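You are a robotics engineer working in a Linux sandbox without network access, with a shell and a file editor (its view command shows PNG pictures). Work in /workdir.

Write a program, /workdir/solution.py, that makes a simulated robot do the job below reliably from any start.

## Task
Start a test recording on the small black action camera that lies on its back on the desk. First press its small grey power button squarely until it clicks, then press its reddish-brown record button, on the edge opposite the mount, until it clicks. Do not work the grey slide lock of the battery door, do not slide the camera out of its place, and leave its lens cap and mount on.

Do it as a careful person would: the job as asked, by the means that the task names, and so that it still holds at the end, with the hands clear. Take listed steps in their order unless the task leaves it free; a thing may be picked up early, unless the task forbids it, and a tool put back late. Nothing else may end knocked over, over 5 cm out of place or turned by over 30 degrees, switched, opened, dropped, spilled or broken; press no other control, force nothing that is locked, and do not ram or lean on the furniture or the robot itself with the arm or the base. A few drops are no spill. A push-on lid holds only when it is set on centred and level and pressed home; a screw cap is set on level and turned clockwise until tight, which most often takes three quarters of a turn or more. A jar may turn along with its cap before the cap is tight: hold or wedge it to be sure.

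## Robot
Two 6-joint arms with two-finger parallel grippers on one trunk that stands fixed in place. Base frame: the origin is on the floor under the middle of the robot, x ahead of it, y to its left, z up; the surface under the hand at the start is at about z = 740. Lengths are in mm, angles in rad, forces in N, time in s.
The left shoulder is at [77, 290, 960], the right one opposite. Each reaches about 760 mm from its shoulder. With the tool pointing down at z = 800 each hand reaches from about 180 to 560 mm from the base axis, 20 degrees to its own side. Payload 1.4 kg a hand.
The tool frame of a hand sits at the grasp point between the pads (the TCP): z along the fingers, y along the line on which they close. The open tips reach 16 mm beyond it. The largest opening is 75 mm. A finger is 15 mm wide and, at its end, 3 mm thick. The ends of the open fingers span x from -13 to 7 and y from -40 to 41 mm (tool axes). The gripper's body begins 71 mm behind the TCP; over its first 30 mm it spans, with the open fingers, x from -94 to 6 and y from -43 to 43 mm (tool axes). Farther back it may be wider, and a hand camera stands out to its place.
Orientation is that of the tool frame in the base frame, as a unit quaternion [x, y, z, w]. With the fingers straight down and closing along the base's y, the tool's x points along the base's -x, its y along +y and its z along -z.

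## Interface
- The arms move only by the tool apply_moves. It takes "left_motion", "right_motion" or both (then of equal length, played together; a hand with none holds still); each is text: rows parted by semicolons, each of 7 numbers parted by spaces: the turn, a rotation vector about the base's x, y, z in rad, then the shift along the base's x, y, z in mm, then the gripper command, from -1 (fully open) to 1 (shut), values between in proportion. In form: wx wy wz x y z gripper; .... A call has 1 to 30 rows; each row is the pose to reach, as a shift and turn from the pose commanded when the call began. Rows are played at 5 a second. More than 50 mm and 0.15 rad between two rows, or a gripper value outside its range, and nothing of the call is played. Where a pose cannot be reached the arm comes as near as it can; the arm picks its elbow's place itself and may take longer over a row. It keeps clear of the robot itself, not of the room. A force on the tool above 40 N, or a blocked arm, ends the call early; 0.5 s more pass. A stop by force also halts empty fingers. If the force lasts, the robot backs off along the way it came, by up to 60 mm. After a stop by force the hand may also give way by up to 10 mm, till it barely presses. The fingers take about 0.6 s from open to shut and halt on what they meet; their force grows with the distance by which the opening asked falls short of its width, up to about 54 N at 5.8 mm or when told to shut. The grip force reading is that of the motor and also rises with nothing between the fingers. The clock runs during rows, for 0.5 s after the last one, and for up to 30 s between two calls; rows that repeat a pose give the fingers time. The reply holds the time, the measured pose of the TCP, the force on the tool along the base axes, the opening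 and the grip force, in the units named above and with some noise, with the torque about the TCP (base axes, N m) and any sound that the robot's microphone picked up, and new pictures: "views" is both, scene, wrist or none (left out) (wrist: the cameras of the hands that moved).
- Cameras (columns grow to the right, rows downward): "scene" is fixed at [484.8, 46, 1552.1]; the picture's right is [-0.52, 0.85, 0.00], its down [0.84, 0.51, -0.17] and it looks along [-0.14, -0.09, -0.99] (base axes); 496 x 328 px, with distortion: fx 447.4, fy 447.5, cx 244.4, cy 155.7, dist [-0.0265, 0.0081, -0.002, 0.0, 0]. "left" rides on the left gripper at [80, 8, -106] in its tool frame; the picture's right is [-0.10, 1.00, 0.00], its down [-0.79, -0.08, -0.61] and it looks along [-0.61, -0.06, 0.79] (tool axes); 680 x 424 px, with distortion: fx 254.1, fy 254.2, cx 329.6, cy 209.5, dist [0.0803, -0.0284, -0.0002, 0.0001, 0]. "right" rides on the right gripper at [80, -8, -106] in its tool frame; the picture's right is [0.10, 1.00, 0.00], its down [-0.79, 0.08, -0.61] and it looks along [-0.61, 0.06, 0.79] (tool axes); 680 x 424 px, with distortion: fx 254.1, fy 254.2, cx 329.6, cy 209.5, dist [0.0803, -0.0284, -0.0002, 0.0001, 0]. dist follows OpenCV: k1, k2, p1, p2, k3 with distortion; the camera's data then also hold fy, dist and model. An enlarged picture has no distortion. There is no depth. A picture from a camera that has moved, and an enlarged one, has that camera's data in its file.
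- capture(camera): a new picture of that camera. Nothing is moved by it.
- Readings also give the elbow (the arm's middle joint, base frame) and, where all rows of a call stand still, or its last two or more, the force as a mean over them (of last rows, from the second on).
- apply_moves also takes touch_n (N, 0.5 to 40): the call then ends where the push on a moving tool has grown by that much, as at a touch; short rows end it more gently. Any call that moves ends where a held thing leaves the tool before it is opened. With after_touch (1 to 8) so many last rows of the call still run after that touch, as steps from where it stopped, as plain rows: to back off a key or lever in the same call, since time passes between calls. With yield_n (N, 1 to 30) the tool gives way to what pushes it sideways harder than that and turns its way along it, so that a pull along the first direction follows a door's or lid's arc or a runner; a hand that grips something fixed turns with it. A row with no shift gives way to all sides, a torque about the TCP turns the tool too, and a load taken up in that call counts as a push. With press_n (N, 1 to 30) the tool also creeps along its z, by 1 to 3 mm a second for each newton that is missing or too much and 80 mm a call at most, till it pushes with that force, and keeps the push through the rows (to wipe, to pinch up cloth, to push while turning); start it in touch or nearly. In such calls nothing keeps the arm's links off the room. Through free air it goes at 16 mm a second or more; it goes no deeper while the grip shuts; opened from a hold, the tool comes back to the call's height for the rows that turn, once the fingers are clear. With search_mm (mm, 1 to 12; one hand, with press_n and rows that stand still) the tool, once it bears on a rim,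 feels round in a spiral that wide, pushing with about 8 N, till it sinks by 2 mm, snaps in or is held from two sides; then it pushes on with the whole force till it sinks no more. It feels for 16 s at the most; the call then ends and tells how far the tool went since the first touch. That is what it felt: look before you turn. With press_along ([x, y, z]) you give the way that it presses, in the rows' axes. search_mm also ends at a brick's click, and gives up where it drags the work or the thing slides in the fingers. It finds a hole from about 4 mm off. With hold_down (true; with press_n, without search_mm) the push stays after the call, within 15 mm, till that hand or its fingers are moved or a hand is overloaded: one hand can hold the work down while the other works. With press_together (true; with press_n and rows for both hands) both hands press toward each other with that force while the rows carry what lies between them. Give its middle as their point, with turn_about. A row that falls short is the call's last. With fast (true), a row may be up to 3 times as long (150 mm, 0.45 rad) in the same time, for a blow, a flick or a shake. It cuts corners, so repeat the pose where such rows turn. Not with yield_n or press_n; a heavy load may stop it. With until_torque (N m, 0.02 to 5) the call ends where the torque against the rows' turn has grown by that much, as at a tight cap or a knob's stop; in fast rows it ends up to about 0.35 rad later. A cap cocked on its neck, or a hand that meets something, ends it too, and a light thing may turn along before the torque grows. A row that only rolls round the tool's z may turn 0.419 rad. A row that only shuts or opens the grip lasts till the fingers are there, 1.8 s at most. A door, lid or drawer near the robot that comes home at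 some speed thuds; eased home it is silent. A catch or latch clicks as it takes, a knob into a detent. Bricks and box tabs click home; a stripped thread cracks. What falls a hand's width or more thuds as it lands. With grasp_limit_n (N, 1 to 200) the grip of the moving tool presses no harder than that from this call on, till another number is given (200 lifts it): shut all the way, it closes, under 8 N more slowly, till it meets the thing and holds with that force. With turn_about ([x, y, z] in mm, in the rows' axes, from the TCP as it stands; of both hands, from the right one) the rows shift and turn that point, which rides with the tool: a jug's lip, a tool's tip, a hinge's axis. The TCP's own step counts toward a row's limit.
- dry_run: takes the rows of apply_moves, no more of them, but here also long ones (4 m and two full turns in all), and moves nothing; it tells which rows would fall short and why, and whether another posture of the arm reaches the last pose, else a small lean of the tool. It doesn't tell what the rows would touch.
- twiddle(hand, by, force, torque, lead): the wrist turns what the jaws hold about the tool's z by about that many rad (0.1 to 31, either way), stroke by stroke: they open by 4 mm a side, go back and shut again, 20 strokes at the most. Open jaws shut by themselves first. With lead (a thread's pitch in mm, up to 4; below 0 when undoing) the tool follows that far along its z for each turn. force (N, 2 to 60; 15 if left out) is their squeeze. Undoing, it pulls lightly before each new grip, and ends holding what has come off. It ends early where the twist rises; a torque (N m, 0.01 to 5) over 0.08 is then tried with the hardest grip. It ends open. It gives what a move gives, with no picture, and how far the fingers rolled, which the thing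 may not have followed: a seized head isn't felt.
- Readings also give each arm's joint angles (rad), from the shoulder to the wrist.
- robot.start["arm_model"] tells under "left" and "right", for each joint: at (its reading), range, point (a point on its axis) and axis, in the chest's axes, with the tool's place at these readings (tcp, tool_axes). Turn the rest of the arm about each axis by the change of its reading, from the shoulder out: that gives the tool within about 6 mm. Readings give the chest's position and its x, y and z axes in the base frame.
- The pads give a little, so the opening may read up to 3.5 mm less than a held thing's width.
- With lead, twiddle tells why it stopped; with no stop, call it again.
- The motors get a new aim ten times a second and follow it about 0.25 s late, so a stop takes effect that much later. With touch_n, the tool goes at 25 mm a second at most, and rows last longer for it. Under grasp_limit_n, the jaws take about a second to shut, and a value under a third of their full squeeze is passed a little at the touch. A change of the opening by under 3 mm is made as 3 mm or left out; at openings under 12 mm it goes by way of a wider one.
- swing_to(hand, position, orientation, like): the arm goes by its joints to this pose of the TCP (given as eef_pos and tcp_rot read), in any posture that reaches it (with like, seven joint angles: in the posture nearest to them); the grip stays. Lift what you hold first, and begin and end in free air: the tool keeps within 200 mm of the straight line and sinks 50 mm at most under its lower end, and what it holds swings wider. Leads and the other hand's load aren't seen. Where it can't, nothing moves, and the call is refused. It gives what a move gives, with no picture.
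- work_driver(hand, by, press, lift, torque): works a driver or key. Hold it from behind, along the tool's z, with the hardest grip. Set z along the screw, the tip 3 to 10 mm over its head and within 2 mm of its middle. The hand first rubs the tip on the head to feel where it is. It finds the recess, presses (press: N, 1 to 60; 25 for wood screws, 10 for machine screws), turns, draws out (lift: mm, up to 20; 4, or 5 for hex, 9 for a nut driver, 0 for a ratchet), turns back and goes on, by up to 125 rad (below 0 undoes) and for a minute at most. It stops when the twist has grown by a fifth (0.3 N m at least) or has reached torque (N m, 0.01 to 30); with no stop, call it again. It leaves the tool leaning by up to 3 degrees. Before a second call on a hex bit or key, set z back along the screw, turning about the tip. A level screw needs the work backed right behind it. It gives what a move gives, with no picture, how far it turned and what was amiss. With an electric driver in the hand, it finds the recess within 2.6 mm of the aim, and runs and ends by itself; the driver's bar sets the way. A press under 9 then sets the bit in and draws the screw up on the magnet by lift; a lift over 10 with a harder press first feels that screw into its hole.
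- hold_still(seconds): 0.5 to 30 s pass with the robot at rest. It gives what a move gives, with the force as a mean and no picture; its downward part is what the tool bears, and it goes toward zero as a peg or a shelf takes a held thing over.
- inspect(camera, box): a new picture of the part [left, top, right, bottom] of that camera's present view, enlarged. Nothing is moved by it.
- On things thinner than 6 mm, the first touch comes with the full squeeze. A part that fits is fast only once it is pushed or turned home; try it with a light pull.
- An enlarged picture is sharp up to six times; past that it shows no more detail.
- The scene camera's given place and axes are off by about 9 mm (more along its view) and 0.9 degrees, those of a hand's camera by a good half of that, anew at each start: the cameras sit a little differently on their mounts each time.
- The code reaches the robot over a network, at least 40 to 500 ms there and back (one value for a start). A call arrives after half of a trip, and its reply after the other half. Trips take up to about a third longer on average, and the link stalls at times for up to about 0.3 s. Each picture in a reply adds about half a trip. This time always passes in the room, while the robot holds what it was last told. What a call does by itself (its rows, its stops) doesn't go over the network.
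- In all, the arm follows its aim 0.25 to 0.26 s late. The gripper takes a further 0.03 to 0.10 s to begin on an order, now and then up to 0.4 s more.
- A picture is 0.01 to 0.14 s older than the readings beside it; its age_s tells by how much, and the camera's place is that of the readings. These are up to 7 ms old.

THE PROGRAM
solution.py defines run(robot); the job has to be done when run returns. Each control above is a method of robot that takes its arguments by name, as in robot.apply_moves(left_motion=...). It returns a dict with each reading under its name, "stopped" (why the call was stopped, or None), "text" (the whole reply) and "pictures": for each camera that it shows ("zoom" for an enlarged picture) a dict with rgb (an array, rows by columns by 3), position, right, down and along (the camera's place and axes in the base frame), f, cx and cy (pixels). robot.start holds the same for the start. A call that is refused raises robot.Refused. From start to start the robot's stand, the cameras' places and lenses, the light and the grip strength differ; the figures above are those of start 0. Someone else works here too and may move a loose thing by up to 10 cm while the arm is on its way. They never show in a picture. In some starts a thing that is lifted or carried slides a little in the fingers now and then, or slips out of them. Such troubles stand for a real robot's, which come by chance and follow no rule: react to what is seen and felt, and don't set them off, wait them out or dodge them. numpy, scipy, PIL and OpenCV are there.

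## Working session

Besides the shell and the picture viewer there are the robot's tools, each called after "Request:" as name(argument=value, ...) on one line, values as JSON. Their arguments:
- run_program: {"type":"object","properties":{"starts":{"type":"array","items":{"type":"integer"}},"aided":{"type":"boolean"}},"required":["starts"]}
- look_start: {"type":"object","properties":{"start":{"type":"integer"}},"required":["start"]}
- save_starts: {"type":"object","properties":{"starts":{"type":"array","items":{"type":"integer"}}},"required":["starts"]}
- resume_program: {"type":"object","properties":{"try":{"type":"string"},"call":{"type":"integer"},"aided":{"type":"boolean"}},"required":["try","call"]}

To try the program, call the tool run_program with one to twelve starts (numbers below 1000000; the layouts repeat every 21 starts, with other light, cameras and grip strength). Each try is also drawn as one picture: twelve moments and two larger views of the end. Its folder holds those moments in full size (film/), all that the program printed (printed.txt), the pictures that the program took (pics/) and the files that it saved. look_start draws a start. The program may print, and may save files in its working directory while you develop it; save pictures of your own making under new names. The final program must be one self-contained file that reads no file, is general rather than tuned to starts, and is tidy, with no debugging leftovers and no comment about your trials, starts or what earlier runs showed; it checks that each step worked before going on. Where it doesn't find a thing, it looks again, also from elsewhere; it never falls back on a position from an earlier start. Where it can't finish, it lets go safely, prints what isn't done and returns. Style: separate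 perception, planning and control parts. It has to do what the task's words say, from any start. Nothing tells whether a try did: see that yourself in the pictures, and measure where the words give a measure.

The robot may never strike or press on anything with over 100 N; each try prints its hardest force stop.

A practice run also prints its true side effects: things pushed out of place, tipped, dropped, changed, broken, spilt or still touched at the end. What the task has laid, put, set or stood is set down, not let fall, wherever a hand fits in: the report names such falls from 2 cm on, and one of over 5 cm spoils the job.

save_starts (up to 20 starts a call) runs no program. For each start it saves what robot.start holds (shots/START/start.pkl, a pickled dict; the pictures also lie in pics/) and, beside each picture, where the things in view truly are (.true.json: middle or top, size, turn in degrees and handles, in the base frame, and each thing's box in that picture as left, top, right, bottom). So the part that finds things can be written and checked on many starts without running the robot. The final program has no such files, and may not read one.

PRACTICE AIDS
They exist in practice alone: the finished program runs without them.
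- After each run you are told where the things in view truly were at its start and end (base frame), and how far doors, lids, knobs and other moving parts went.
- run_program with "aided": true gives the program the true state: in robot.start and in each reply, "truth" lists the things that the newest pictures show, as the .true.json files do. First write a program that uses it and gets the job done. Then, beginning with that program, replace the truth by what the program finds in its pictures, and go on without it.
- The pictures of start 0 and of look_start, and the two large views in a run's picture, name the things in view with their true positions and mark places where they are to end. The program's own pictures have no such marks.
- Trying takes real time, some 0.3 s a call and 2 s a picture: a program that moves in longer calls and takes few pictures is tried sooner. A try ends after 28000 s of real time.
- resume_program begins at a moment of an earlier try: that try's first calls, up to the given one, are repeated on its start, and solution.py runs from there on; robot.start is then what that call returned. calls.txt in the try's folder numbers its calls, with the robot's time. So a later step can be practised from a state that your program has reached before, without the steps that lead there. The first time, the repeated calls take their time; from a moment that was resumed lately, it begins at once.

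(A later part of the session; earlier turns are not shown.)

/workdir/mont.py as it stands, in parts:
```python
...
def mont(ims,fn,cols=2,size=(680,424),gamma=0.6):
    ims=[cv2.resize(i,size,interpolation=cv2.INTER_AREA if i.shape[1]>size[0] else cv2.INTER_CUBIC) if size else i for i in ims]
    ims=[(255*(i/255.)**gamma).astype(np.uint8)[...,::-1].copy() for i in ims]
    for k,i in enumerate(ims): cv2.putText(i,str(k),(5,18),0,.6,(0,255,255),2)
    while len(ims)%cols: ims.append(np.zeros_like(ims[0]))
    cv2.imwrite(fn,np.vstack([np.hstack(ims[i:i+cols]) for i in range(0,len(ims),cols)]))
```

```bash
cd /workdir && cat percep.py && cat fing.py && cat m.json && cat fm.json
```

```text
import numpy as np, cv2
from scipy.ndimage import map_coordinates
from arm import turn, rotvec, unit
UP=np.array([0,0,1.])
FACE_Z=766.
REST_TILT=np.radians(4)
M=dict(a=32.,b=22.,r=8.,rho=2.,th=24.,dx0=5.9,dx1=28.9,dy0=-17.3,dy1=-2.3,dz=.3,px=20.8,py=10.,pz=2.,pr0=1.9,pr1=2.6,
       cx=-15.,cy=-6.8,ca=17.3,cb=15.8,cr=8.5,cz=9.,crho=1.5,rx0=9.9,rx1=23.3,ry=-24.,rz0=-7.,rz1=-17.,lx=34.2,ly0=7.2,ly1=12.,lz=.5,
       o0=.8,ok=.5,i0=.15,ik=.2)
class View:
    def __init__(s,pic):
        s.eye=np.array(pic['position'],float);s.axes=np.array([pic['right'],pic['down'],pic['along']],float)
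        s.f=pic['f'];s.c=np.array([pic['cx'],pic['cy']]);s.rgb=pic['rgb'];s.size=np.array(s.rgb.shape[1::-1])
        s.grey=np.sqrt(s.rgb.astype(np.float32).mean(2)+4)
    def project(s,P):
        q=(P-s.eye)@s.axes.T
        return s.c+s.f*q[...,:2]/np.maximum(q[...,2:],1)
    def inside(s,uv,m=2): return ((uv>=m)&(uv<=s.size-1-m)).all(-1)
    def scale(s,P): return s.f/((P-s.eye)@s.axes[2])
def rounded(cx,cy,a,b,r,nx=12,ny=8,nc=4):
    P=[];N=[]
    for k,(sx,sy) in enumerate(((1,1),(-1,1),(-1,-1),(1,-1))):
        c=np.array([cx+sx*(a-r),cy+sy*(b-r)])
        for t in (k+(np.arange(nc)+.5)/nc)*np.pi/2:
            n=np.array([np.cos(t),np.sin(t)]);P.append(c+r*n);N.append(n)
        n=np.round([np.cos((k+1)*np.pi/2),np.sin((k+1)*np.pi/2)]);cnt,ln=((nx,a-r),(ny,b-r))[k%2]
        for t in (np.arange(cnt)+.5)/cnt*2*ln:
            P.append(c+r*n+t*np.array([-n[1],n[0]]));N.append(n)
    z=np.zeros((len(P),1));return np.hstack([P,z]),np.hstack([N,z])
def seg(a,b,n,cnt):
    t=((np.arange(cnt)+1)/(cnt+1))[:,None];a=np.array(a,float);b=np.array(b,float)
    return a+t*(b-a),np.tile(unit(b-a),(cnt,1)),np.tile(np.array(n,float),(cnt,1))
def in_round(p,cx,cy,a,b,r):
    d=np.maximum(np.abs(p[:,:2]-[cx,cy])-[a-r,b-r],0);return np.hypot(*d.T)<r
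def contours(eye,m=M):
    """points, tangents, direction toward the brighter side, sigma, group, visible"""
    out=[]
    def add(P,T,B,sig,g,vis=True): out.append((P,T,B,np.full(len(P),sig),np.full(len(P),g),np.broadcast_to(vis,len(P))))
    x0,x1,y0,y1,z=m['dx0'],m['dx1'],m['dy0'],m['dy1'],m['dz']
    for a,b,n,c in (((x0,y0,z),(x1,y0,z),(0,-1,0),16),((x0,y1,z),(x1,y1,z),(0,1,0),16),((x0,y0,z),(x0,y1,z),(-1,0,0),11),((x1,y0,z),(x1,y1,z),(1,0,0),11)):
        add(*seg(a,b,n,c),.1,0)
    t=np.radians(np.linspace(-45,225,10));N=np.c_[np.cos(t),np.sin(t),0*t];T=np.cross(UP,N)
    c=np.array([m['px'],m['py'],m['pz']])
    add(c+m['pr0']*N,T,N,.1,1);add(c+m['pr1']*N,T,-N,.1,1)
    P,N=rounded(0,0,m['a'],m['b'],m['r'],18,10,4);T=np.cross(UP,N)
    v=eye-P;al=np.arctan2((v*N).sum(1),v[:,2])
    def fil(th): return P+m['rho']*((np.sin(th)-1)[:,None]*N+(np.cos(th)-1)[:,None]*UP)
    free=~((P[:,0]>28)&(P[:,1]>5)&(P[:,1]<14))
    th=np.minimum(np.pi/2+al,m['o0']+m['ok']*al)
    add(fil(th),T,-(np.cos(th)[:,None]*N-np.sin(th)[:,None]*UP),.25,2,free)
    th=m['i0']+m['ik']*al
    add(fil(th),T,N,.5,3,free)
    P,N=rounded(m['cx'],m['cy'],m['ca'],m['cb'],m['cr'],6,6,4);T=np.cross(UP,N)
    v=eye-P;al=np.arctan2((v*N).sum(1),v[:,2]-m['cz']);th=np.pi/2+al
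    Q=P+m['cz']*UP+m['crho']*((np.sin(th)-1)[:,None]*N+(np.cos(th)-1)[:,None]*UP)
    add(Q,T,N,.25,4,al<0)
    x0,x1,y,z0,z1=m['rx0'],m['rx1'],m['ry'],m['rz0'],m['rz1']
    for a,b,n in (((m['lx'],m['ly0'],m['lz']),(m['lx'],m['ly1'],m['lz']),(-1,0,0)),((m['lx']-3,m['ly0'],m['lz']),(m['lx'],m['ly0'],m['lz']),(0,1,0)),((m['lx']-3,m['ly1'],m['lz']),(m['lx'],m['ly1'],m['lz']),(0,-1,0))):
        add(*seg(a,b,n,3),.3,5)
    P,T,B,S,G,V=[np.concatenate(x) for x in zip(*out)]
    for z in (3,m['cz']-1):
        hit=P+(eye-P)*((z-P[:,2])/(eye[2]-P[:,2]))[:,None]
        V=V&((G==4)|~in_round(hit,m['cx'],m['cy'],m['ca']+.7,m['cb']+.7,m['cr']))
    return P,T,B,S,G,V
def normals(view,P,T,B):
    uv=view.project(P);t=view.project(P+.1*T)-uv;n=np.c_[-t[:,1],t[:,0]];n/=np.linalg.norm(n,axis=1)[:,None]+1e-9
    return uv,n*np.sign(((view.project(P+.1*B)-uv)*n).sum(1))[:,None]
def find_edges(img,uv,n,reach,both=False):
    s=np.arange(-np.ceil(reach)-1,np.ceil(reach)+1.1,.5);t=np.c_[-n[:,1],n[:,0]]
    pts=uv[:,None,None]+s[None,:,None,None]*n[:,None,None]+np.array([-1.5,0,1.5])[None,None,:,None]*t[:,None,None]
    prof=map_coordinates(img,[pts[...,1],pts[...,0]],order=1,mode='nearest').mean(2)
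    d=prof[:,2:]-prof[:,:-2];s=s[1:-1]
    if both:d=np.abs(d)
    peak=(d[:,1:-1]>=d[:,2:])&(d[:,1:-1]>=d[:,:-2])
    k=1+np.argmax(peak*np.sqrt(np.maximum(d[:,1:-1],0))*np.exp(-.5*(s[1:-1]/reach)**2),1);i=np.arange(len(k))
    a,b,c=d[i,k-1],d[i,k],d[i,k+1]
    return s[k]+.25*np.clip((a-c)/np.minimum(a-2*b+c,-1e-6),-1,1),np.where(peak[i,k-1],b,0)
def refine(view,R,t,m=M,reaches=(3,2.5,2,1.5,1,.8,.6,.6),debug=False):
    R0,t0=R,t;k=view.scale(t)
    img=cv2.GaussianBlur(view.grey,(0,0),max(.6,.15*k))
    floor=.35/max(2,.6*k)
    for reach in reaches:
        P,T,B,S,G,V=contours(R.T@(view.eye-t),m)
        W=P@R.T+t;uv,n=normals(view,W,T@R.T,B@R.T)
        V=V&view.inside(uv)
        d,st=find_edges(img,uv,n,max(reach*k,2));ok=V&(st>floor)
        e=1e-3;J=np.array([((view.project(W+e*x)-uv)*n).sum(1)/e for x in np.eye(3)]).T
        J=np.c_[J,np.cross(W-t,J)];sig=np.hypot(np.hypot(S,reach/8)*k,.3)
        pw=np.array([1/60,1/60,1/12,1/.05,1/.05,1/.2]);pe=np.r_[t0-t,rotvec(R0@R.T)];x=np.zeros(6)
        for c in (6,3,2,2,2):
            w=ok/sig**2/(1+((d-J@x)/sig/c)**2)**2
            x=np.linalg.solve(J.T@(w[:,None]*J)+np.diag(pw**2),J.T@(w*d)+pw**2*pe)
        R=turn(x[3:])@R;t=t+x[:3]
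    good=ok&(np.abs(d-J@x)<1.5*sig)
    share=[good[G==g].sum()/max(V[G==g].sum(),1) for g in range(6)]
    score=(good.sum()/max(V.sum(),60),share[0])
    if debug: return R,t,score,dict(uv=uv,n=n,d=d,ok=ok,good=good,V=V,G=G,sig=sig,share=share)
    return R,t,score
def lying(yaw): return turn([0,0,yaw])@turn([REST_TILT,0,0])
def guesses(view,centre,yaws,heights=(0,),tilts=(0,)):
    axis=unit(np.cross(UP,view.eye-centre));ray=(view.eye-centre)/(view.eye-centre)[2]
    return [(turn(axis*a)@lying(y),centre+h*ray) for y in yaws for h in heights for a in tilts]
def candidates(view,centre,radius,poses,count=3,m=M):
    k=1.2;half=radius+60;g=np.arange(-half,half,1/k)
    X,Y=np.meshgrid(centre[0]+g,centre[1]+g)
    uv=view.project(np.dstack([X,Y,np.full_like(X,centre[2])])).astype(np.float32)
    src=cv2.GaussianBlur(view.grey,(0,0),max(.3*view.scale(centre)/k,.3))
    top=cv2.GaussianBlur(cv2.remap(src,uv[...,0],uv[...,1],cv2.INTER_LINEAR,borderMode=cv2.BORDER_REPLICATE),(0,0),.6)
    gx,gy=[cv2.Sobel(top,cv2.CV_32F,*o,scale=1/8) for o in((1,0),(0,1))]
    mag=np.hypot(gx,gy)+1e-6;strength=view.inside(uv)*mag**2/(mag**2+.25**2)
    maps=[]
    for a in np.arange(16)*np.pi/8:
        r=(strength*np.maximum((gx*np.cos(a)+gy*np.sin(a))/mag,0)**8).astype(np.float32)
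        maps.append(cv2.GaussianBlur(cv2.dilate(r,np.ones((3,3))),(0,0),1.))
    mean=cv2.blur(sum(maps)/16,(15,15));pad=int(60*k)
    maps=[r-mean for r in maps];N=len(g)-2*pad
    found=[]
    for R,t in poses:
        P,T,B,S,G,V=contours(R.T@(view.eye-t),m);V=V&(G!=1)
        def flat(Q):
            Q=Q[V]@R.T+t;return (Q+(view.eye-Q)*((centre[2]-Q[:,2])/(view.eye[2]-Q[:,2]))[:,None]-centre)[:,:2]
        p=flat(P);tt=flat(P+.1*T)-p;n=np.c_[-tt[:,1],tt[:,0]];n*=np.sign(((flat(P+.1*B)-p)*n).sum(1))[:,None]
        bins=np.round(np.arctan2(n[:,1],n[:,0])/(np.pi/8)).astype(int)%16
        acc=np.zeros((N,N),np.float32)
        for (i,j),b in zip(np.clip(np.round(p*k).astype(int)+pad,0,2*pad),bins): acc+=maps[b][j:j+N,i:i+N]
        j,i=np.unravel_index(acc.argmax(),acc.shape)
        found.append((acc[j,i]/len(p),R,t+np.array([g[i+pad],g[j+pad],0])*(view.eye-t)[2]/(view.eye-centre)[2]))
    return sorted(found,key=lambda f:-f[0])[:count]
def yaw_of(R): return np.arctan2(R[1,0],R[0,0])
def locate(view,centre,radius,m=M):
    sc,R,t=candidates(view,centre,radius,guesses(view,centre,np.radians(np.arange(0,360,6))),1,m)[0]
    best=None
    for _,R,t in candidates(view,t,20,guesses(view,t,yaw_of(R)+np.radians([-5,0,5]),(-16,-8,0,8,16,24),np.radians([-4,0,4])),4,m):
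        r=refine(view,R,t,m,debug=True)
        if best is None or r[2][0]>best[2][0]:best=r
        if best[2][0]>.93:break
    return best
def overlay(view,dbg,k=1):
    im=(255*(view.rgb/255.)**.6).astype(np.uint8);im=cv2.resize(im,None,fx=k,fy=k,interpolation=cv2.INTER_CUBIC)
    for p,g,v in zip(dbg['uv'],dbg['good'],dbg['V']):
        if v: cv2.circle(im,tuple(int(x) for x in np.round(((p+.5)*k-.5)*16)),20,(0,255,0) if g else (255,0,0),-1,cv2.LINE_AA,4)
    return im
from percep import *
from scipy.spatial.transform import Rotation
FM=dict(ax=6.,az=16.,bx=-4.5,by=0.,bz=15.5,cx=-19.,cy=0.,cz=0.,dx=6.,dy=2.,dz=14.5,ex=6.,ey=7.,ez=-12.,fx=6.,fy=14.,fz=-28.)
def finger(w,m=FM):
    out=[]
    for s in(-1,1):
        def pt(x,y,z):return (x,s*(w/2+y),z)
        D,E,F=[pt(m[k+'x'],m[k+'y'],m[k+'z']) for k in 'def'];B,C=[pt(m[k+'x'],m[k+'y'],m[k+'z']) for k in 'bc']
        segs=[(pt(m['ax'],0.1,m['az']),pt(m['ax'],1.3,m['az']),(0,0,1),3),(D,E,(0,s,0),14),(E,F,(0,s,0),7)]
        if w>40: segs+=[(pt(m['ax']-1,m['by'],m['bz']),B,(0,-s,0),6),(B,C,(0,-s,0),8)]
        for g,(a,b,n,c) in enumerate(segs): out.append((*seg(a,b,n,c),np.full(c,g)))
    return [np.concatenate(x) for x in zip(*out)]
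def local(pic):
    v=View(pic);v.eye=np.zeros(3);v.axes=np.eye(3);return v
def nominal(l):
    v=View(l['zoom']);p,R=l['pose'];return Rotation.from_matrix(v.axes@R).as_matrix(),v.axes@(p-v.eye)
def coarse(obs,R,t,m=FM):
    data=[]
    for v,w in obs:
        P,T,B,G=finger(w,m);W=P@R.T;uv,n=normals(v,W+t,T@R.T,B@R.T)
        im=cv2.GaussianBlur(v.grey,(0,0),1.);im=im-cv2.GaussianBlur(im,(0,0),4)
        gx,gy=[cv2.Sobel(im,cv2.CV_32F,*o,scale=1/8) for o in((1,0),(0,1))]
        data.append((v,W,n,gx,gy))
    for half,step in((14,.6),):
        g=np.arange(-half,half,.3);gz=np.arange(-half,half,.8)
        D=np.stack(np.meshgrid(g,np.arange(-half,half,.5),gz),-1).reshape(-1,3)+t;acc=np.zeros(len(D))
        for v,W,n,gx,gy in data:
            for p,nn in zip(W[::2],n[::2]):
                uv=np.clip(np.round(v.project(D+p)).astype(int),0,v.size-1)
                a,b=gx[uv[:,1],uv[:,0]],gy[uv[:,1],uv[:,0]]
                acc+=(a*nn[0]+b*nn[1])**2/(a*a+b*b+.05**2)
        t=D[acc.argmax()]
    return t
def terms(obs,R,t,reach,m,keys=()):
    o=[]
    for v,w in obs:
        P,T,B,G=finger(w,m);W=P@R.T+t;uv,n=normals(v,W,T@R.T,B@R.T);k=v.scale(t)
        d,st=find_edges(cv2.GaussianBlur(v.grey,(0,0),.9),uv,n,reach*k,both=True);V=v.inside(uv)
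        J=np.array([((v.project(W+1e-3*x)-uv)*n).sum(1)/1e-3 for x in np.eye(3)]).T;J=np.c_[J,np.cross(W-t,J)]
        K=np.array([((v.project(finger(w,{**m,q:m[q]+1e-3})[0]@R.T+t)-uv)*n).sum(1)/1e-3 for q in keys]).reshape(-1,len(d)).T
        o.append((d/k,J/k,K/k,V&(st>.08),V,G,uv))
    return [np.concatenate(x) for x in zip(*o)]
def ffit(obs,R0,t,m,reaches=(1.5,1,.6,.5)):
    R=R0;pw=np.array([0,0,0,1e4,1e4,1e4])
    for reach in reaches:
        d,J,_,ok,V,G,uv=terms(obs,R,t,reach,m);x=np.zeros(6);sig=np.hypot(.08,reach/8)
        for c in(4,2,2):
            w=ok/sig**2/(1+((d-J@x)/sig/c)**2)**2
            x=np.linalg.solve(J.T@(w[:,None]*J)+np.diag(pw),J.T@(w*d)+pw*np.r_[0,0,0,rotvec(R0@R.T)])
        R=turn(x[3:])@R;t=t+x[:3]
    good=ok&(np.abs(d-J@x)<.2)
    return R,t,np.array([good[G==g].sum()/max(1,V[G==g].sum()) for g in range(5)]),good,uv
if __name__=='__main__':
    import pickle,json,time
    from mont import mont
    np.set_printoptions(suppress=True,linewidth=200,precision=2)
    S=[];m=dict(FM);keys=[k for k in m if k not in('ax','az','dz','fz','cz')]
    for s in (3,4,5,7,8,9):
        _,log,H,O,Ro=pickle.load(open(f'runs/007_start{s}/log.pkl','rb'))
        obs=[(local(log[i]['zoom']),log[i]['width']) for i in(2,3,6,9)];R0,t0=nominal(log[2])
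        t=coarse(obs,R0,t0);S.append([obs,R0,t0,R0,t]);print(s,R0.T@(t-t0),[o[1] for o in obs])
    for it in range(10):
        A=np.zeros((len(keys),)*2);b=np.zeros(len(keys))
        for e in S:
            obs,R0,t0,R,t=e;R,t,sh,_,_=ffit(obs,R0,t,m);e[3:]=R,t
            d,J,K,ok,V,G,uv=terms(obs,R,t,1.5 if it<5 else .6,m,keys);w=ok/.01/(1+(d/(.6 if it<5 else .2))**2)
            Hh=np.linalg.inv(J.T@(w[:,None]*J)+np.diag([0,0,0,1e4,1e4,1e4]));C=K.T@(w[:,None]*J)
            A+=K.T@(w[:,None]*K)-C@Hh@C.T;b+=K.T@(w*d)-C@Hh@(J.T@(w*d))
            if it==9:
                print(R0.T@(t-t0),np.degrees(rotvec(R0.T@R)),sh,'subsets',*[R0.T@(ffit([obs[i] for i in ii],R0,t,m)[1]-t) for ii in((0,2),(1,2),(3,2))])
        for q,dx in zip(keys,np.linalg.solve(A+np.eye(len(keys))*2,b)): m[q]+=dx
    print({k:round(float(v),2) for k,v in m.items()});json.dump(m,open('fm.json','w'))
{"a": 33.0, "b": 22.972238175493494, "r": 8.177296828390404, "rho": 2.0133775277296233, "th": 24.791999999999998, "dx0": 5.769524932307405, "dx1": 29.266955935417432, "dy0": -17.20250600162211, "dy1": -1.8225562931162358, "dz": 0.7092095062801274, "px": 21.01428030794713, "py": 10.96947353364909, "pz": 1.8900874706453543, "pr0": 1.7767568946033976, "pr1": 2.490042751402116, "cx": -15.568669715219949, "cy": -7.000856651269407, "ca": 17.54628546244382, "cb": 16.096421715931474, "cr": 7.841861323546862, "cz": 7.913584512917687, "crho": 0.6694839832612125, "rx0": 10.2267, "rx1": 24.0689, "ry": -24.791999999999998, "rz0": -7.231, "rz1": -17.561, "lx": 35.13896231272464, "ly0": 7.97661311732634, "ly1": 12.983011225527822, "lz": 0.8405658777465099, "o0": 0.9422645696366935, "ok": -0.04326763103317293, "i0": -0.028146335197430584, "ik": -0.00509707241531771}{"ax": 6.0, "az": 16.0, "bx": -6.401545337205407, "by":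 -0.48821963377014543, "bz": 17.988807869048642, "cx": -21.32362081443725, "cy": -0.5417071196321286, "cz": 0.0, "dx": 5.679254146639368, "dy": 2.2025844178805274, "dz": 14.5, "ex": 6.4806776586351065, "ey": 6.435388168316796, "ez": -10.865059331931471, "fx": 7.743561168317056, "fy": 12.958052870273274, "fz": -28.0}
```

```bash
cd /workdir && ls runs runs/007_start3 runs/007_start3/pics | head -80; cat start0/pics/000_scene.true.json 2>/dev/null | head -50; ls shots/0 shots/0/pics; cat mont.py; cat t3.py
```

```text
runs:
002_start1
004_start0
005_start0
006_start1
006_start2
007_start3
007_start4
007_start5
007_start7
007_start8
007_start9

runs/007_start3:
calls.txt
film
film.png
log.pkl
pics
printed.txt
solution.py

runs/007_start3/pics:
000_left.json
000_left.png
000_right.json
000_right.png
000_scene.json
000_scene.png
001_scene.json
001_scene.png
002_zoom.json
002_zoom.png
003_scene.json
003_scene.png
004_zoom.json
004_zoom.png
005_left.json
005_left.png
006_zoom.json
006_zoom.png
008_left.json
008_left.png
009_zoom.json
009_zoom.png
011_left.json
011_left.png
012_zoom.json
012_zoom.png
018_left.json
018_left.png
019_zoom.json
019_zoom.png
021_left.json
021_left.png
022_zoom.json
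022_zoom.png
030_left.json
030_left.png
031_zoom.json
031_zoom.png
034_left.json
034_left.png
035_zoom.json
035_zoom.png
039_left.json
039_left.png
040_zoom.json
040_zoom.png
041_left.json
041_left.png
042_zoom.json
042_zoom.png
050_left.json
050_left.png
051_zoom.json
051_zoom.png
059_left.json
059_left.png
060_zoom.json
shots/0:
pics
start.pkl

shots/0/pics:
000_left.json
000_left.png
000_left.true.json
000_right.json
000_right.png
000_right.true.json
000_scene.json
000_scene.png
000_scene.true.json
import cv2,numpy as np,pickle,sys
def mont(ims,fn,cols=2,size=(680,424),gamma=0.6):
    ims=[cv2.resize(i,size,interpolation=cv2.INTER_AREA if i.shape[1]>size[0] else cv2.INTER_CUBIC) if size else i for i in ims]
    ims=[(255*(i/255.)**gamma).astype(np.uint8)[...,::-1].copy() for i in ims]
    for k,i in enumerate(ims): cv2.putText(i,str(k),(5,18),0,.6,(0,255,255),2)
    while len(ims)%cols: ims.append(np.zeros_like(ims[0]))
    cv2.imwrite(fn,np.vstack([np.hstack(ims[i:i+cols]) for i in range(0,len(ims),cols)]))
from percep import *
from mont import *
ims=[]
_,log,H,O,Ro=pickle.load(open(f'runs/007_start8/log.pkl','rb'))
for i,sides in((3,(-1,1)),(6,(1,))):
    l=log[i];v=View(l['zoom']);p,R=l['pose'];w=l['width'];print(w,R.T@(v.eye-p),v.f)
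    for sg in sides:
        # rectify on the plane x=6 of the tool
        k=14;Y,Z=np.meshgrid(np.arange(-18,18,1/k)+sg*w/2,np.arange(28,-27,-1/k))
        uv=v.project(p+np.dstack([Y*0+6,Y,Z])@R.T).astype(np.float32)
        im=cv2.remap(v.rgb,uv[...,0],uv[...,1],cv2.INTER_CUBIC);im=np.clip((im-15.)*3,0,255).astype(np.uint8)
        for y in range(-15,18,5):
            cv2.putText(im,str(y),((y+18)*k-8,10),0,.4,(255,255,0),1)
            for z in range(-25,28,5):
                cv2.circle(im,((y+18)*k,(28-z)*k),1,(255,255,0),-1);cv2.putText(im,str(z),(0,(28-z)*k+4),0,.4,(255,255,0),1)
        ims.append(im)
mont(ims,'pics/z.png',gamma=1,size=None,cols=3)
```

View /workdir/start0/pics/000_scene.png

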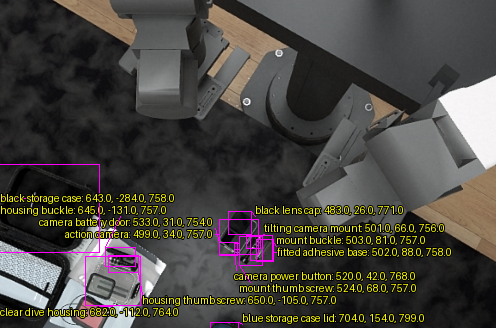

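```bash
cd /workdir && python -c "
from mont import *
_,log,H,O,Ro=pickle.load(open('runs/007_start3/log.pkl','rb'))
mont([log[i]['zoom']['rgb'] for i in (1,3,6,8,11,12)],'pics/z.png',cols=2)
print([ (l['tag'],l['zoom']['rgb'].shape,l['box']) for l in log])
print(log[0]['truth'].keys())
print(log[0]['truth']['action camera'])
"; cat runs/007_start3/printed.txt; head -30 runs/007_start3/calls.txt | cut -c1-200
```

```text
[('scene', (324, 496, 3), [80, 146, 355, 328]), ('scene', (324, 496, 3), [158, 200, 288, 286]), ('finger', (423, 680, 3), [227, 136, 431, 264]), ('finger', (423, 680, 3), [227, 136, 431, 263]), ('power', (423, 680, 3), [195, 0, 519, 201]), ('power', (423, 680, 3), [242, 43, 467, 183]), ('finger', (423, 680, 3), [255, 153, 403, 246]), ('power', (423, 680, 3), [237, 57, 458, 195]), ('power', (423, 680, 3), [256, 68, 456, 193]), ('finger', (423, 680, 3), [227, 137, 431, 264]), ('pinch', (423, 680, 3), [189, 9, 438, 164]), ('pinch', (423, 680, 3), [197, 15, 433, 163]), ('pinch', (423, 680, 3), [207, 57, 423, 192])]
dict_keys(['camera power button', 'camera record button', 'fitted adhesive base', 'mount buckle', 'black lens cap', 'tilting camera mount', 'action camera', 'mount thumb screw', 'camera battery door', 'black storage case zip', 'blue storage case zip', 'housing buckle', 'parcel scale tare button', 'housing thumb screw', 'black storage case', 'blue storage case lid'])
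{'name': 'action camera', 'centre': [499.0, 34.0, 757.0], 'size': [66.0, 48.0, 31.0], 'yaw': -3.0, 'tilt': 4, 'foot_top_z': [740.0, 774.0]}
tilt 4 [0.41228988 1.06833614 0.71629402 1.28733791 1.5639186  1.64611811]
settle [3.6, 2.6, 3.7, 0.6]
settle [2.6, 3.2, 2.9, 4.1, 4.8, 6.8]
settle [0.6]
tilt 20 [0.56394427 1.06461268 0.79577606 1.0044348  1.79733343 0.46743676]
settle [2.5, 9.8, 2.0, 2.7, 3.5, 6.6]
settle [1.0, 1.7, 1.0, 2.3, 1.6, 3.7]
1 0.1 s capture
2 0.4 s inspect
3 0.7 s capture
4 1.0 s inspect
5 1.5 s capture
6 1.8 s inspect
7 5.3 s apply_moves
8 5.5 s capture
9 5.8 s inspect
10 6.1 s capture
11 6.4 s inspect
12 7.7 s apply_moves
13 8.8 s apply_moves
14 9.9 s apply_moves
15 11.0 s apply_moves
16 11.2 s capture
17 11.5 s inspect
18 14.1 s apply_moves
19 14.3 s capture
20 14.7 s inspect
21 15.9 s apply_moves
22 17.0 s apply_moves
23 18.1 s apply_moves
24 19.2 s apply_moves
25 20.4 s apply_moves
26 21.5 s apply_moves
27 21.7 s capture
28 22.0 s inspect
29 23.2 s apply_moves
30 23.4 s capture
```

View /workdir/pics/z.png

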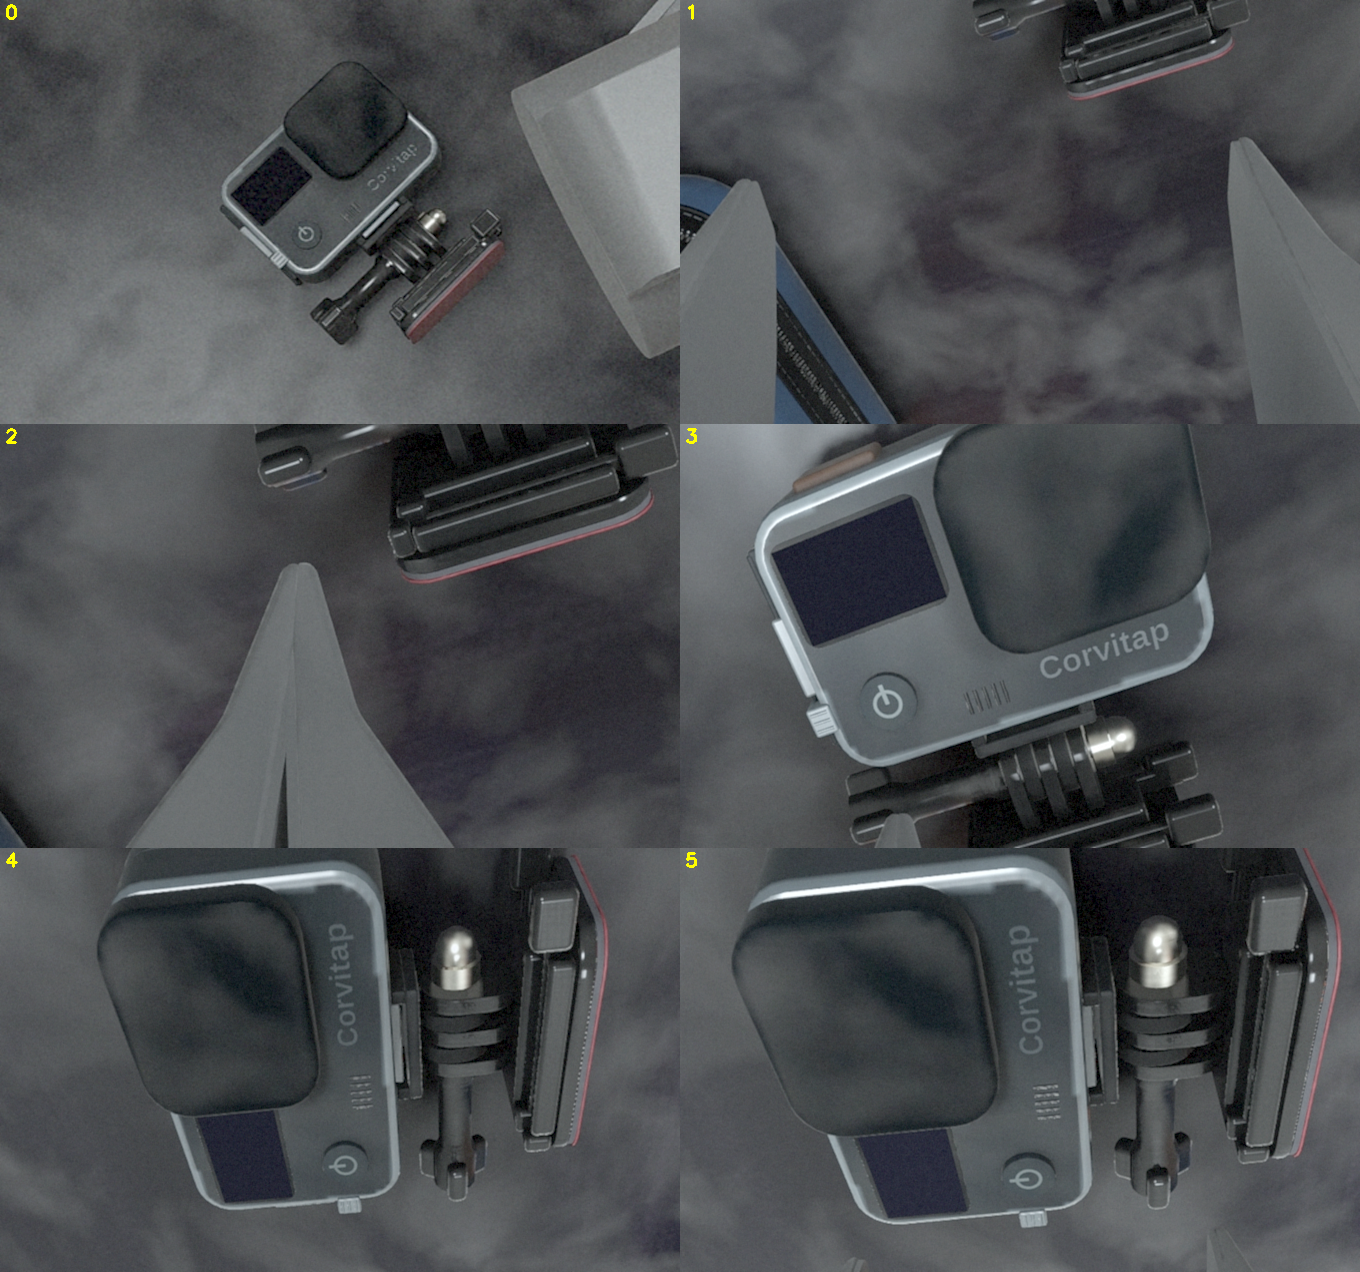

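```bash
cd /workdir && cat an1.py an2.py; tail -40 runs/006_start1/solution.py; python an1.py runs/006_start1/rec.pkl 2>&1 | head -90
```

```text
from kin import *
import sys
np.set_printoptions(suppress=True,linewidth=200,precision=1)
for s in (1,):
    m,rec=pickle.load(open(f'runs/006_start{s}/rec.pkl','rb'))
    A=Arm(m['left'])
    for i,r in enumerate(rec[:76]):
        qc,_=A.ik(r['cp'],r['cR'],r['q']);qm,_=A.ik(r['p'],r['R'],r['q'])
        print(i,r['cp'],r['p']-r['cp'],np.round(1000*(qm-qc))[A.free],np.round(1000*qm)[A.free],r['f'])
from arm import *
import sys
np.set_printoptions(suppress=True,linewidth=200,precision=0)
for s in (3,):
    m,log,H,O,Ro=pickle.load(open(f'runs/007_start{s}/log.pkl','rb'))
    K=Kin(m['left'],np.array([0,0,960.]))
    prev=None
    for h in H:
        qm=K.ik(h['p'],h['R'],h['q']);qc=K.ik(h['cp'],h['cR'],h['q'])
        if prev is not None:
            print('lead0',1000*(qc-prev),'moved',1000*(qm-prev),'lead1',1000*(qc-qm))
        prev=qm
    def go(s,h,p,R,g=None,**kw):
        p0,R0=s.pose(h)
        s.rel(h,np.array(p)-p0,Rot.from_matrix(R@R0.T).as_rotvec(),g,**kw)
        p1,R1=s.pose(h)
        print(h,'go',np.round(p,1),'err',np.round(p1-p,1),np.round(np.degrees(Rot.from_matrix(R1@R.T).as_rotvec()),1),s.last[h+'_joint angles'])
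    def zoom(s,h,c,half,tag=''):
        r=s.r.capture(camera=h);p=r['pictures'][h]
        H,W=p['rgb'].shape[:2]
        q=np.array(c)-p['position'];u=p['cx']+p['f']*(q@p['right'])/(q@p['along']);v=p['cy']+p['f']*(q@p['down'])/(q@p['along'])
        a=p['f']*half/(q@p['along']);b=a*H/W
        u=np.clip(u,a,W-a);v=np.clip(v,b,H-b)
        z=s.r.inspect(camera=h,box=[int(max(0,u-a)),int(max(0,v-b)),int(min(W,u+a)),int(min(H,v+b))])
        s.log.append(dict(tag=tag,cam=h,full=p,zoom=z['pictures']['zoom'],state={k:v for k,v in s.last.items() if k not in('pictures',)},truth=r.get('truth')))
        return z
    def save(s): pickle.dump(s.log,open('log.pkl','wb'))
def run(robot):
    D=Dev(robot)
    th={t['name']:t for t in robot.start['truth']}
    c=np.array(th['action camera']['centre'])
    h='left'
    R=lean(-3,32,0)
    p=c+[5,0,60]
    rec=[]
    cmd_p,cmd_R=D.pose(h)
    def rel(d,w=(0,0,0),**kw):
        nonlocal cmd_p,cmd_R
        r=D.rel(h,d,w,**kw)
        cmd_p=cmd_p+d;cmd_R=Rot.from_rotvec(w).as_matrix()@cmd_R
        rec.append(dict(cp=cmd_p.copy(),cR=cmd_R.copy(),p=D.pose(h)[0],R=D.pose(h)[1],q=r[h+'_joint angles'],f=r[h+'_contact_force'],t=r['time']))
    rel(p-cmd_p,Rot.from_matrix(R@cmd_R.T).as_rotvec())
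    for i in range(3): rel(np.zeros(3),hold=0)
    for ax in (2,0,1):
        for s,n in((-1,8),(1,16),(-1,8)):
            for i in range(n):
                d=np.zeros(3);d[ax]=2*s;rel(d,hold=0)
    rng=np.random.default_rng(0)
    for i in range(40):
        rel(p+rng.normal(0,6,3)-cmd_p,Rot.from_matrix(Rot.from_rotvec(rng.normal(0,.02,3)).as_matrix()@R@cmd_R.T).as_rotvec(),hold=1)
    pickle.dump((robot.start['arm_model'],rec),open('rec.pkl','wb'))
    print(D.last['text'])
0 [554.  84. 817.] [-0.7  1.8  4.4] [ -5. -14.   7.   5.  -8.   5.] [ 443.  838. 1324.  455. 1769.  346.] [-5.1, 3.0, 0.0]
1 [554.  84. 817.] [-0.6  1.8  4.4] [ -5. -14.   7.   5.  -8.   5.] [ 443.  838. 1324.  455. 1769.  346.] [-5.0, 3.0, 1.8]
2 [554.  84. 817.] [-0.6  1.7  4.4] [ -5. -14.   6.   5.  -8.   5.] [ 444.  839. 1323.  455. 1769.  346.] [-5.5, 2.1, 1.0]
3 [554.  84. 817.] [-0.6  1.7  4.4] [ -5. -14.   6.   5.  -8.   5.] [ 444.  839. 1323.  455. 1769.  346.] [-5.2, 2.3, -0.3]
4 [554.  84. 815.] [-1.1  1.5  3.9] [ -5. -13.   7.   6.  -8.   4.] [ 444.  842. 1326.  450. 1768.  345.] [-7.6, 3.6, 0.9]
5 [554.  84. 813.] [0.4 0.9 6.4] [ -5. -14.  -1.  10.  -9.   6.] [ 444.  845. 1322.  448. 1768.  347.] [-2.8, 1.7, 0.9]
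6 [554.  84. 811.] [0.4 0.9 5.3] [ -5. -12.   1.   7.  -9.   4.] [ 444.  849. 1326.  439. 1768.  345.] [1.1, 0.2, 0.1]
7 [554.  84. 809.] [ 1.9 -0.6  7. ] [ -3. -12.  -4.   5.  -8.   4.] [ 445.  853. 1324.  431. 1769.  345.] [-0.2, 1.4, 1.5]
8 [554.  84. 807.] [ 2.1 -0.6  7.7] [ -3. -13.  -6.   8.  -8.   4.] [ 445.  855. 1324.  428. 1769.  345.] [-5.5, 4.2, 1.3]
9 [554.  84. 805.] [ 2.7 -0.9  8.4] [ -4. -13.  -7.   7.  -9.   6.] [ 445.  858. 1326.  422. 1768.  347.] [0.4, -0.3, 1.4]
10 [554.  84. 803.] [ 2.7 -0.9  8. ] [ -3. -12.  -8.   7.  -6.   6.] [ 446.  862. 1328.  416. 1770.  347.] [0.3, 0.1, 1.6]
11 [554.  84. 801.] [ 1.5 -0.3  7.9] [ -3. -16.  -1.   6.  -7.   6.] [ 445.  862. 1337.  409. 1769.  347.] [0.7, -0.4, 2.0]
12 [554.  84. 803.] [ 1.5 -0.2  5.8] [ -4. -11.  -1.   3.  -8.   6.] [ 445.  863. 1334.  412. 1768.  347.] [-2.3, 1.8, 1.0]
13 [554.  84. 805.] [ 1.4 -0.5  4.1] [ -3. -10.   4.  -5.  -7.   6.] [ 446.  861. 1337.  410. 1770.  347.] [-1.7, 0.7, -0.1]
14 [554.  84. 807.] [1.  0.1 1.4] [ -4.  -5.   5.  -7. -10.   4.] [ 444.  863. 1335.  414. 1767.  345.] [-2.6, 2.2, -0.3]
15 [554.  84. 809.] [ 0.2  0.4 -0.6] [-3. -1.  4. -5. -7.  5.] [ 445.  864. 1332.  421. 1770.  346.] [-6.5, 2.9, 0.2]
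16 [554.  84. 811.] [-0.4  0.6 -2.3] [-4.  1.  8. -9. -8.  5.] [ 445.  862. 1333.  424. 1769.  346.] [2.7, -1.7, -1.2]
17 [554.  84. 813.] [-1.5  1.1 -4.5] [-3.  4. 10. -8. -6.  4.] [ 446.  862. 1332.  430. 1771.  345.] [-3.1, 0.5, -1.3]
18 [554.  84. 815.] [-2.7  1.  -7. ] [-2.  8. 10. -7. -8.  6.] [ 446.  863. 1330.  437. 1769.  347.] [-0.5, 1.0, -1.8]
19 [554.  84. 817.] [-2.8  1.2 -8.2] [-2. 10. 12. -9. -6.  6.] [ 447.  862. 1329.  441. 1771.  346.] [-0.9, 0.5, -1.5]
20 [554.  84. 819.] [-1.9  0.9 -7.8] [ -3.  11.   9. -10.  -8.   5.] [ 446.  860. 1323.  446. 1769.  346.] [1.3, -0.3, -1.8]
21 [554.  84. 821.] [ -3.2   1.4 -10.2] [-2. 16.  7. -4. -7.  4.] [ 446.  862. 1317.  458. 1769.  345.] [0.2, 1.0, -2.3]
22 [554.  84. 823.] [ -3.7   1.6 -11.9] [-2. 17. 12. -9. -5.  6.] [ 447.  860. 1319.  459. 1772.  347.] [0.2, 0.6, -3.2]
23 [554.  84. 825.] [ -3.4   1.4 -12.2] [-2. 19. 10. -8. -5.  7.] [ 447.  859. 1314.  465. 1772.  347.] [0.4, 0.5, -3.1]
24 [554.  84. 827.] [ -3.2   2.  -11.6] [-3. 17. 10. -7. -5.  5.] [ 446.  855. 1311.  472. 1772.  346.] [-4.0, 2.6, -2.7]
25 [554.  84. 829.] [ -3.9   2.  -12.7] [ -3.  17.  15. -11.  -8.   4.] [ 446.  852. 1313.  475. 1768.  345.] [-0.3, -0.3, -2.6]
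26 [554.  84. 831.] [ -2.5   1.2 -11.2] [-3. 19.  4. -5. -7.  4.] [ 446.  852. 1299.  487. 1769.  345.] [6.0, -3.3, -1.6]
27 [554.  84. 833.] [ -2.7   1.5 -11.8] [-3. 21.  3. -3. -6.  4.] [ 446.  851. 1294.  495. 1770.  345.] [3.0, -0.7, -2.5]
28 [554.  84. 831.] [ -2.7   1.4 -10.2] [-2. 19. -0.  2. -6.  4.] [ 446.  851. 1294.  494. 1771.  345.] [1.5, -1.2, -1.4]
29 [554.  84. 829.] [-2.7  1.3 -8.2] [-2. 17. -4.  9. -6.  4.] [ 446.  852. 1294.  495. 1771.  345.] [2.2, -1.6, -0.5]
30 [554.  84. 827.] [-2.4  1.2 -6.1] [-3. 13. -5. 11. -7.  4.] [ 446.  850. 1296.  491. 1769.  345.] [2.6, -0.7, -0.6]
31 [554.  84. 825.] [-0.9  0.5 -4. ] [-2. 10. -5.  6. -6.  5.] [ 446.  850. 1299.  480. 1771.  346.] [2.6, -0.6, 0.0]
32 [554.  84. 823.] [-1.1  0.7 -3. ] [-3.  6. -3.  7. -8.  5.] [ 446.  850. 1304.  474. 1769.  346.] [-0.9, 0.2, -0.2]
33 [554.  84. 821.] [ 0.   0.1 -0.5] [-2.  5. -9. 10. -6.  4.] [ 446.  851. 1302.  472. 1771.  345.] [2.1, -0.8, 1.1]
34 [554.  84. 819.] [ 0.  -0.1  0.6] [-2.  2. -8. 10. -5.  5.] [ 447.  851. 1306.  466. 1772.  346.] [2.7, -1.9, 0.1]
35 [554.  84. 817.] [ 0.7 -0.3  2.4] [-3. -2. -6.  7. -7.  6.] [ 446.  850. 1311.  456. 1770.  347.] [2.9, -1.3, 0.5]
36 [552.  84. 817.] [ 0.2  0.5 -0.7] [ -4.   6. -10.  11. -10.   2.] [ 446.  851. 1320.  455. 1768.  344.] [2.5, -1.1, 0.3]
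37 [550.  84. 817.] [ 0.6  0.5 -2.9] [ -4.  11. -11.   7.  -8.   1.] [ 448.  849. 1332.  446. 1771.  346.] [5.8, -2.5, -0.2]
38 [548.  84. 817.] [-1.8  2.2 -8.1] [ -5.  18.  -6.   8. -10.  -0.] [ 449.  849. 1350.  441. 1769.  346.] [6.7, -2.1, -0.3]
39 [546.  84. 817.] [-1.2  1.7 -7.6] [-5. 18. -8.  7. -9. -2.] [ 451.  842. 1360.  435. 1771.  345.] [5.9, -2.3, -0.4]
40 [544.  84. 817.] [-1.5  1.9 -8. ] [-5. 16. -2.  1. -9. -4.] [ 453.  833. 1379.  424. 1772.  345.] [6.5, -3.6, -1.0]
41 [542.  84. 817.] [-2.   1.9 -7.4] [-3. 14. -1.  3. -7. -3.] [ 456.  825. 1393.  420. 1775.  347.] [8.2, -3.3, -1.4]
42 [540.  84. 817.] [-1.7  1.5 -7.4] [-3. 18. -8.  9. -8. -3.] [ 458.  821. 1398.  421. 1775.  349.] [5.4, -3.1, -0.8]
43 [538.  84. 817.] [-1.6  2.2 -7.6] [-5. 17. -6.  7. -8. -4.] [ 458.  814. 1412.  414. 1776.  350.] [5.4, -1.0, -1.8]
44 [540.  84. 817.] [-3.7  2.1 -7.9] [-3. 11.  7.  1. -8. -4.] [ 459.  814. 1413.  413. 1775.  348.] [1.1, -0.3, -1.1]
45 [542.  84. 817.] [-2.9  1.1 -5. ] [-1.  5.  7.  1. -6. -2.] [ 458.  816. 1400.  418. 1776.  349.] [-2.2, 1.5, -1.3]
46 [544.  84. 817.] [-1.2 -0.2 -0.6] [-1. -3.  7. -4. -7. -1.] [ 457.  814. 1388.  419. 1774.  348.] [-4.5, 3.0, -0.6]
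47 [546.  84. 817.] [-0.9 -0.5  1.9] [-1. -8.  8. -3. -7.  1.] [ 455.  816. 1376.  425. 1774.  348.] [-10.6, 4.2, -0.2]
48 [548.  84. 817.] [-0.6 -1.2  3.8] [  1. -14.  13.  -9.  -6.   1.] [ 455.  817. 1368.  424. 1774.  347.] [-7.3, 4.1, 0.5]
49 [550.  84. 817.] [ 0.1 -1.8  4.1] [  1. -12.   9.  -8.  -4.   4.] [ 454.  826. 1352.  430. 1775.  348.] [-9.9, 3.9, 0.6]
50 [552.  84. 817.] [-0.6 -2.1  3.7] [  3. -14.  13. -11.  -3.   5.] [ 453.  831. 1343.  433. 1774.  347.] [-5.7, 1.6, 0.2]
51 [554.  84. 817.] [-1.  -2.7  4.9] [  5. -15.  11.  -6.  -0.   8.] [ 453.  837. 1327.  444. 1777.  349.] [-9.4, 4.7, 1.3]
52 [556.  84. 817.] [-0.4 -2.2  4.2] [  3. -13.  10.  -7.  -1.   7.] [ 450.  847. 1313.  448. 1775.  346.] [-5.7, 2.7, 0.9]
53 [558.  84. 817.] [-0.8 -2.6  4.9] [  4. -15.  10.  -6.  -0.   8.] [ 449.  852. 1300.  456. 1775.  346.] [-9.8, 5.0, 1.1]
54 [560.  84. 817.] [-0.4 -2.4  4.3] [  4. -14.  12. -10.   1.   9.] [ 447.  860. 1289.  457. 1775.  345.] [-6.3, 2.7, 0.0]
55 [562.  84. 817.] [ 0.3 -1.7  5. ] [  3. -13.   8.  -6.   2.   7.] [ 444.  869. 1270.  467. 1775.  342.] [-6.5, 3.3, 1.0]
56 [564.  84. 817.] [ 0.  -2.5  4.9] [  4. -13.   7.  -6.   3.   9.] [ 444.  877. 1256.  474. 1775.  342.] [-6.5, 2.8, -0.4]
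57 [566.  84. 817.] [ 0.  -1.8  4.7] [  3. -14.  10.  -8.   2.   8.] [ 441.  883. 1244.  478. 1774.  339.] [-6.6, 1.5, 0.6]
58 [568.  84. 817.] [-0.2 -1.9  5.3] [  3. -15.  10.  -6.   2.   8.] [ 440.  889. 1230.  486. 1773.  338.] [-5.8, 1.4, 0.0]
59 [570.  84. 817.] [ 0.  -0.7  4.8] [  2. -16.  14. -10.   3.   4.] [ 437.  897. 1219.  489. 1773.  333.] [-6.5, 2.3, 0.3]
60 [568.  84. 817.] [ 2.3 -1.1  5. ] [ 0. -6. -5. -1.  2.  3.] [ 437.  898. 1215.  491. 1773.  333.] [1.3, 0.2, 0.5]
61 [566.  84. 817.] [ 1.1 -0.3  1.9] [-0. -1. -5.  2.  1.  3.] [ 438.  896. 1229.  488. 1772.  335.] [2.0, -1.1, 1.3]
62 [564.  84. 817.] [-0.4  0.7 -2.7] [-0.  9. -7.  8.  2.  2.] [ 439.  898. 1241.  487. 1774.  336.] [3.3, -1.8, -0.4]
63 [562.  84. 817.] [ 0.1  0.7 -4.3] [ -1.  15. -13.  10.   3.   2.] [ 441.  897. 1249.  483. 1776.  337.] [4.4, -2.1, -0.9]
64 [560.  84. 817.] [-1.7  2.5 -8.3] [-3. 19. -8. 10. -1. -2.] [ 440.  893. 1268.  477. 1773.  334.] [5.2, -4.0, -1.6]
65 [558.  84. 817.] [-1.6  2.4 -8. ] [ -2.  20. -12.  14.   1.   0.] [ 443.  887. 1278.  475. 1776.  338.] [8.3, -3.5, -1.4]
66 [556.  84. 817.] [-0.8  2.8 -8.4] [ -4.  22. -13.  11.  -2.  -5.] [ 442.  881. 1291.  467. 1773.  334.] [6.4, -2.5, 0.0]
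67 [554.  84. 817.] [-1.1  3.3 -7.9] [-5. 17. -5.  5. -4. -6.] [ 443.  869. 1312.  455. 1773.  335.] [6.6, -1.9, -0.8]
68 [554.  82. 817.] [-1.9  2.9 -7.8] [-4. 15. -1.  4. -3. -5.] [ 448.  871. 1309.  458. 1775.  339.] [5.7, -2.2, -0.8]
69 [554.  80. 817.] [-2.7  3.5 -7.9] [-4. 11.  7.  0. -4. -5.] [ 452.  870. 1310.  458. 1777.  342.] [-0.8, 0.5, -1.7]
70 [554.  78. 817.] [-1.9  2.1 -6. ] [-4.  7.  8. -5. -7. -4.] [ 456.  870. 1304.  456. 1776.  346.] [-2.2, 1.1, -1.8]
71 [554.  76. 817.] [-0.2  2.1 -3.3] [-5.  5.  2. -2. -8. -6.] [ 458.  872. 1291.  463. 1776.  347.] [-2.1, 1.0, -0.3]
72 [554.  74. 817.] [ 0.   2.1 -1.5] [-5. -1.  8. -6. -7. -5.] [ 461.  870. 1289.  463. 1778.  352.] [-4.5, 2.1, -0.8]
73 [554.  72. 817.] [-0.4  1.7 -0.5] [-5. -5. 12. -9. -9. -6.] [ 466.  869. 1287.  464. 1779.  354.] [-4.5, 2.9, -0.5]
74 [554.  70. 817.] [0.1 1.1 1.5] [ -4.  -8.   9.  -6. -10.  -6.] [ 470.  871. 1276.  472. 1780.  357.] [-5.7, 3.3, 0.2]
75 [554.  68. 817.] [0.2 0.6 3.5] [ -3. -11.   8.  -3.  -7.  -4.] [ 474.  872. 1267.  479. 1784.  363.] [-4.0, 3.0, -0.4]
```

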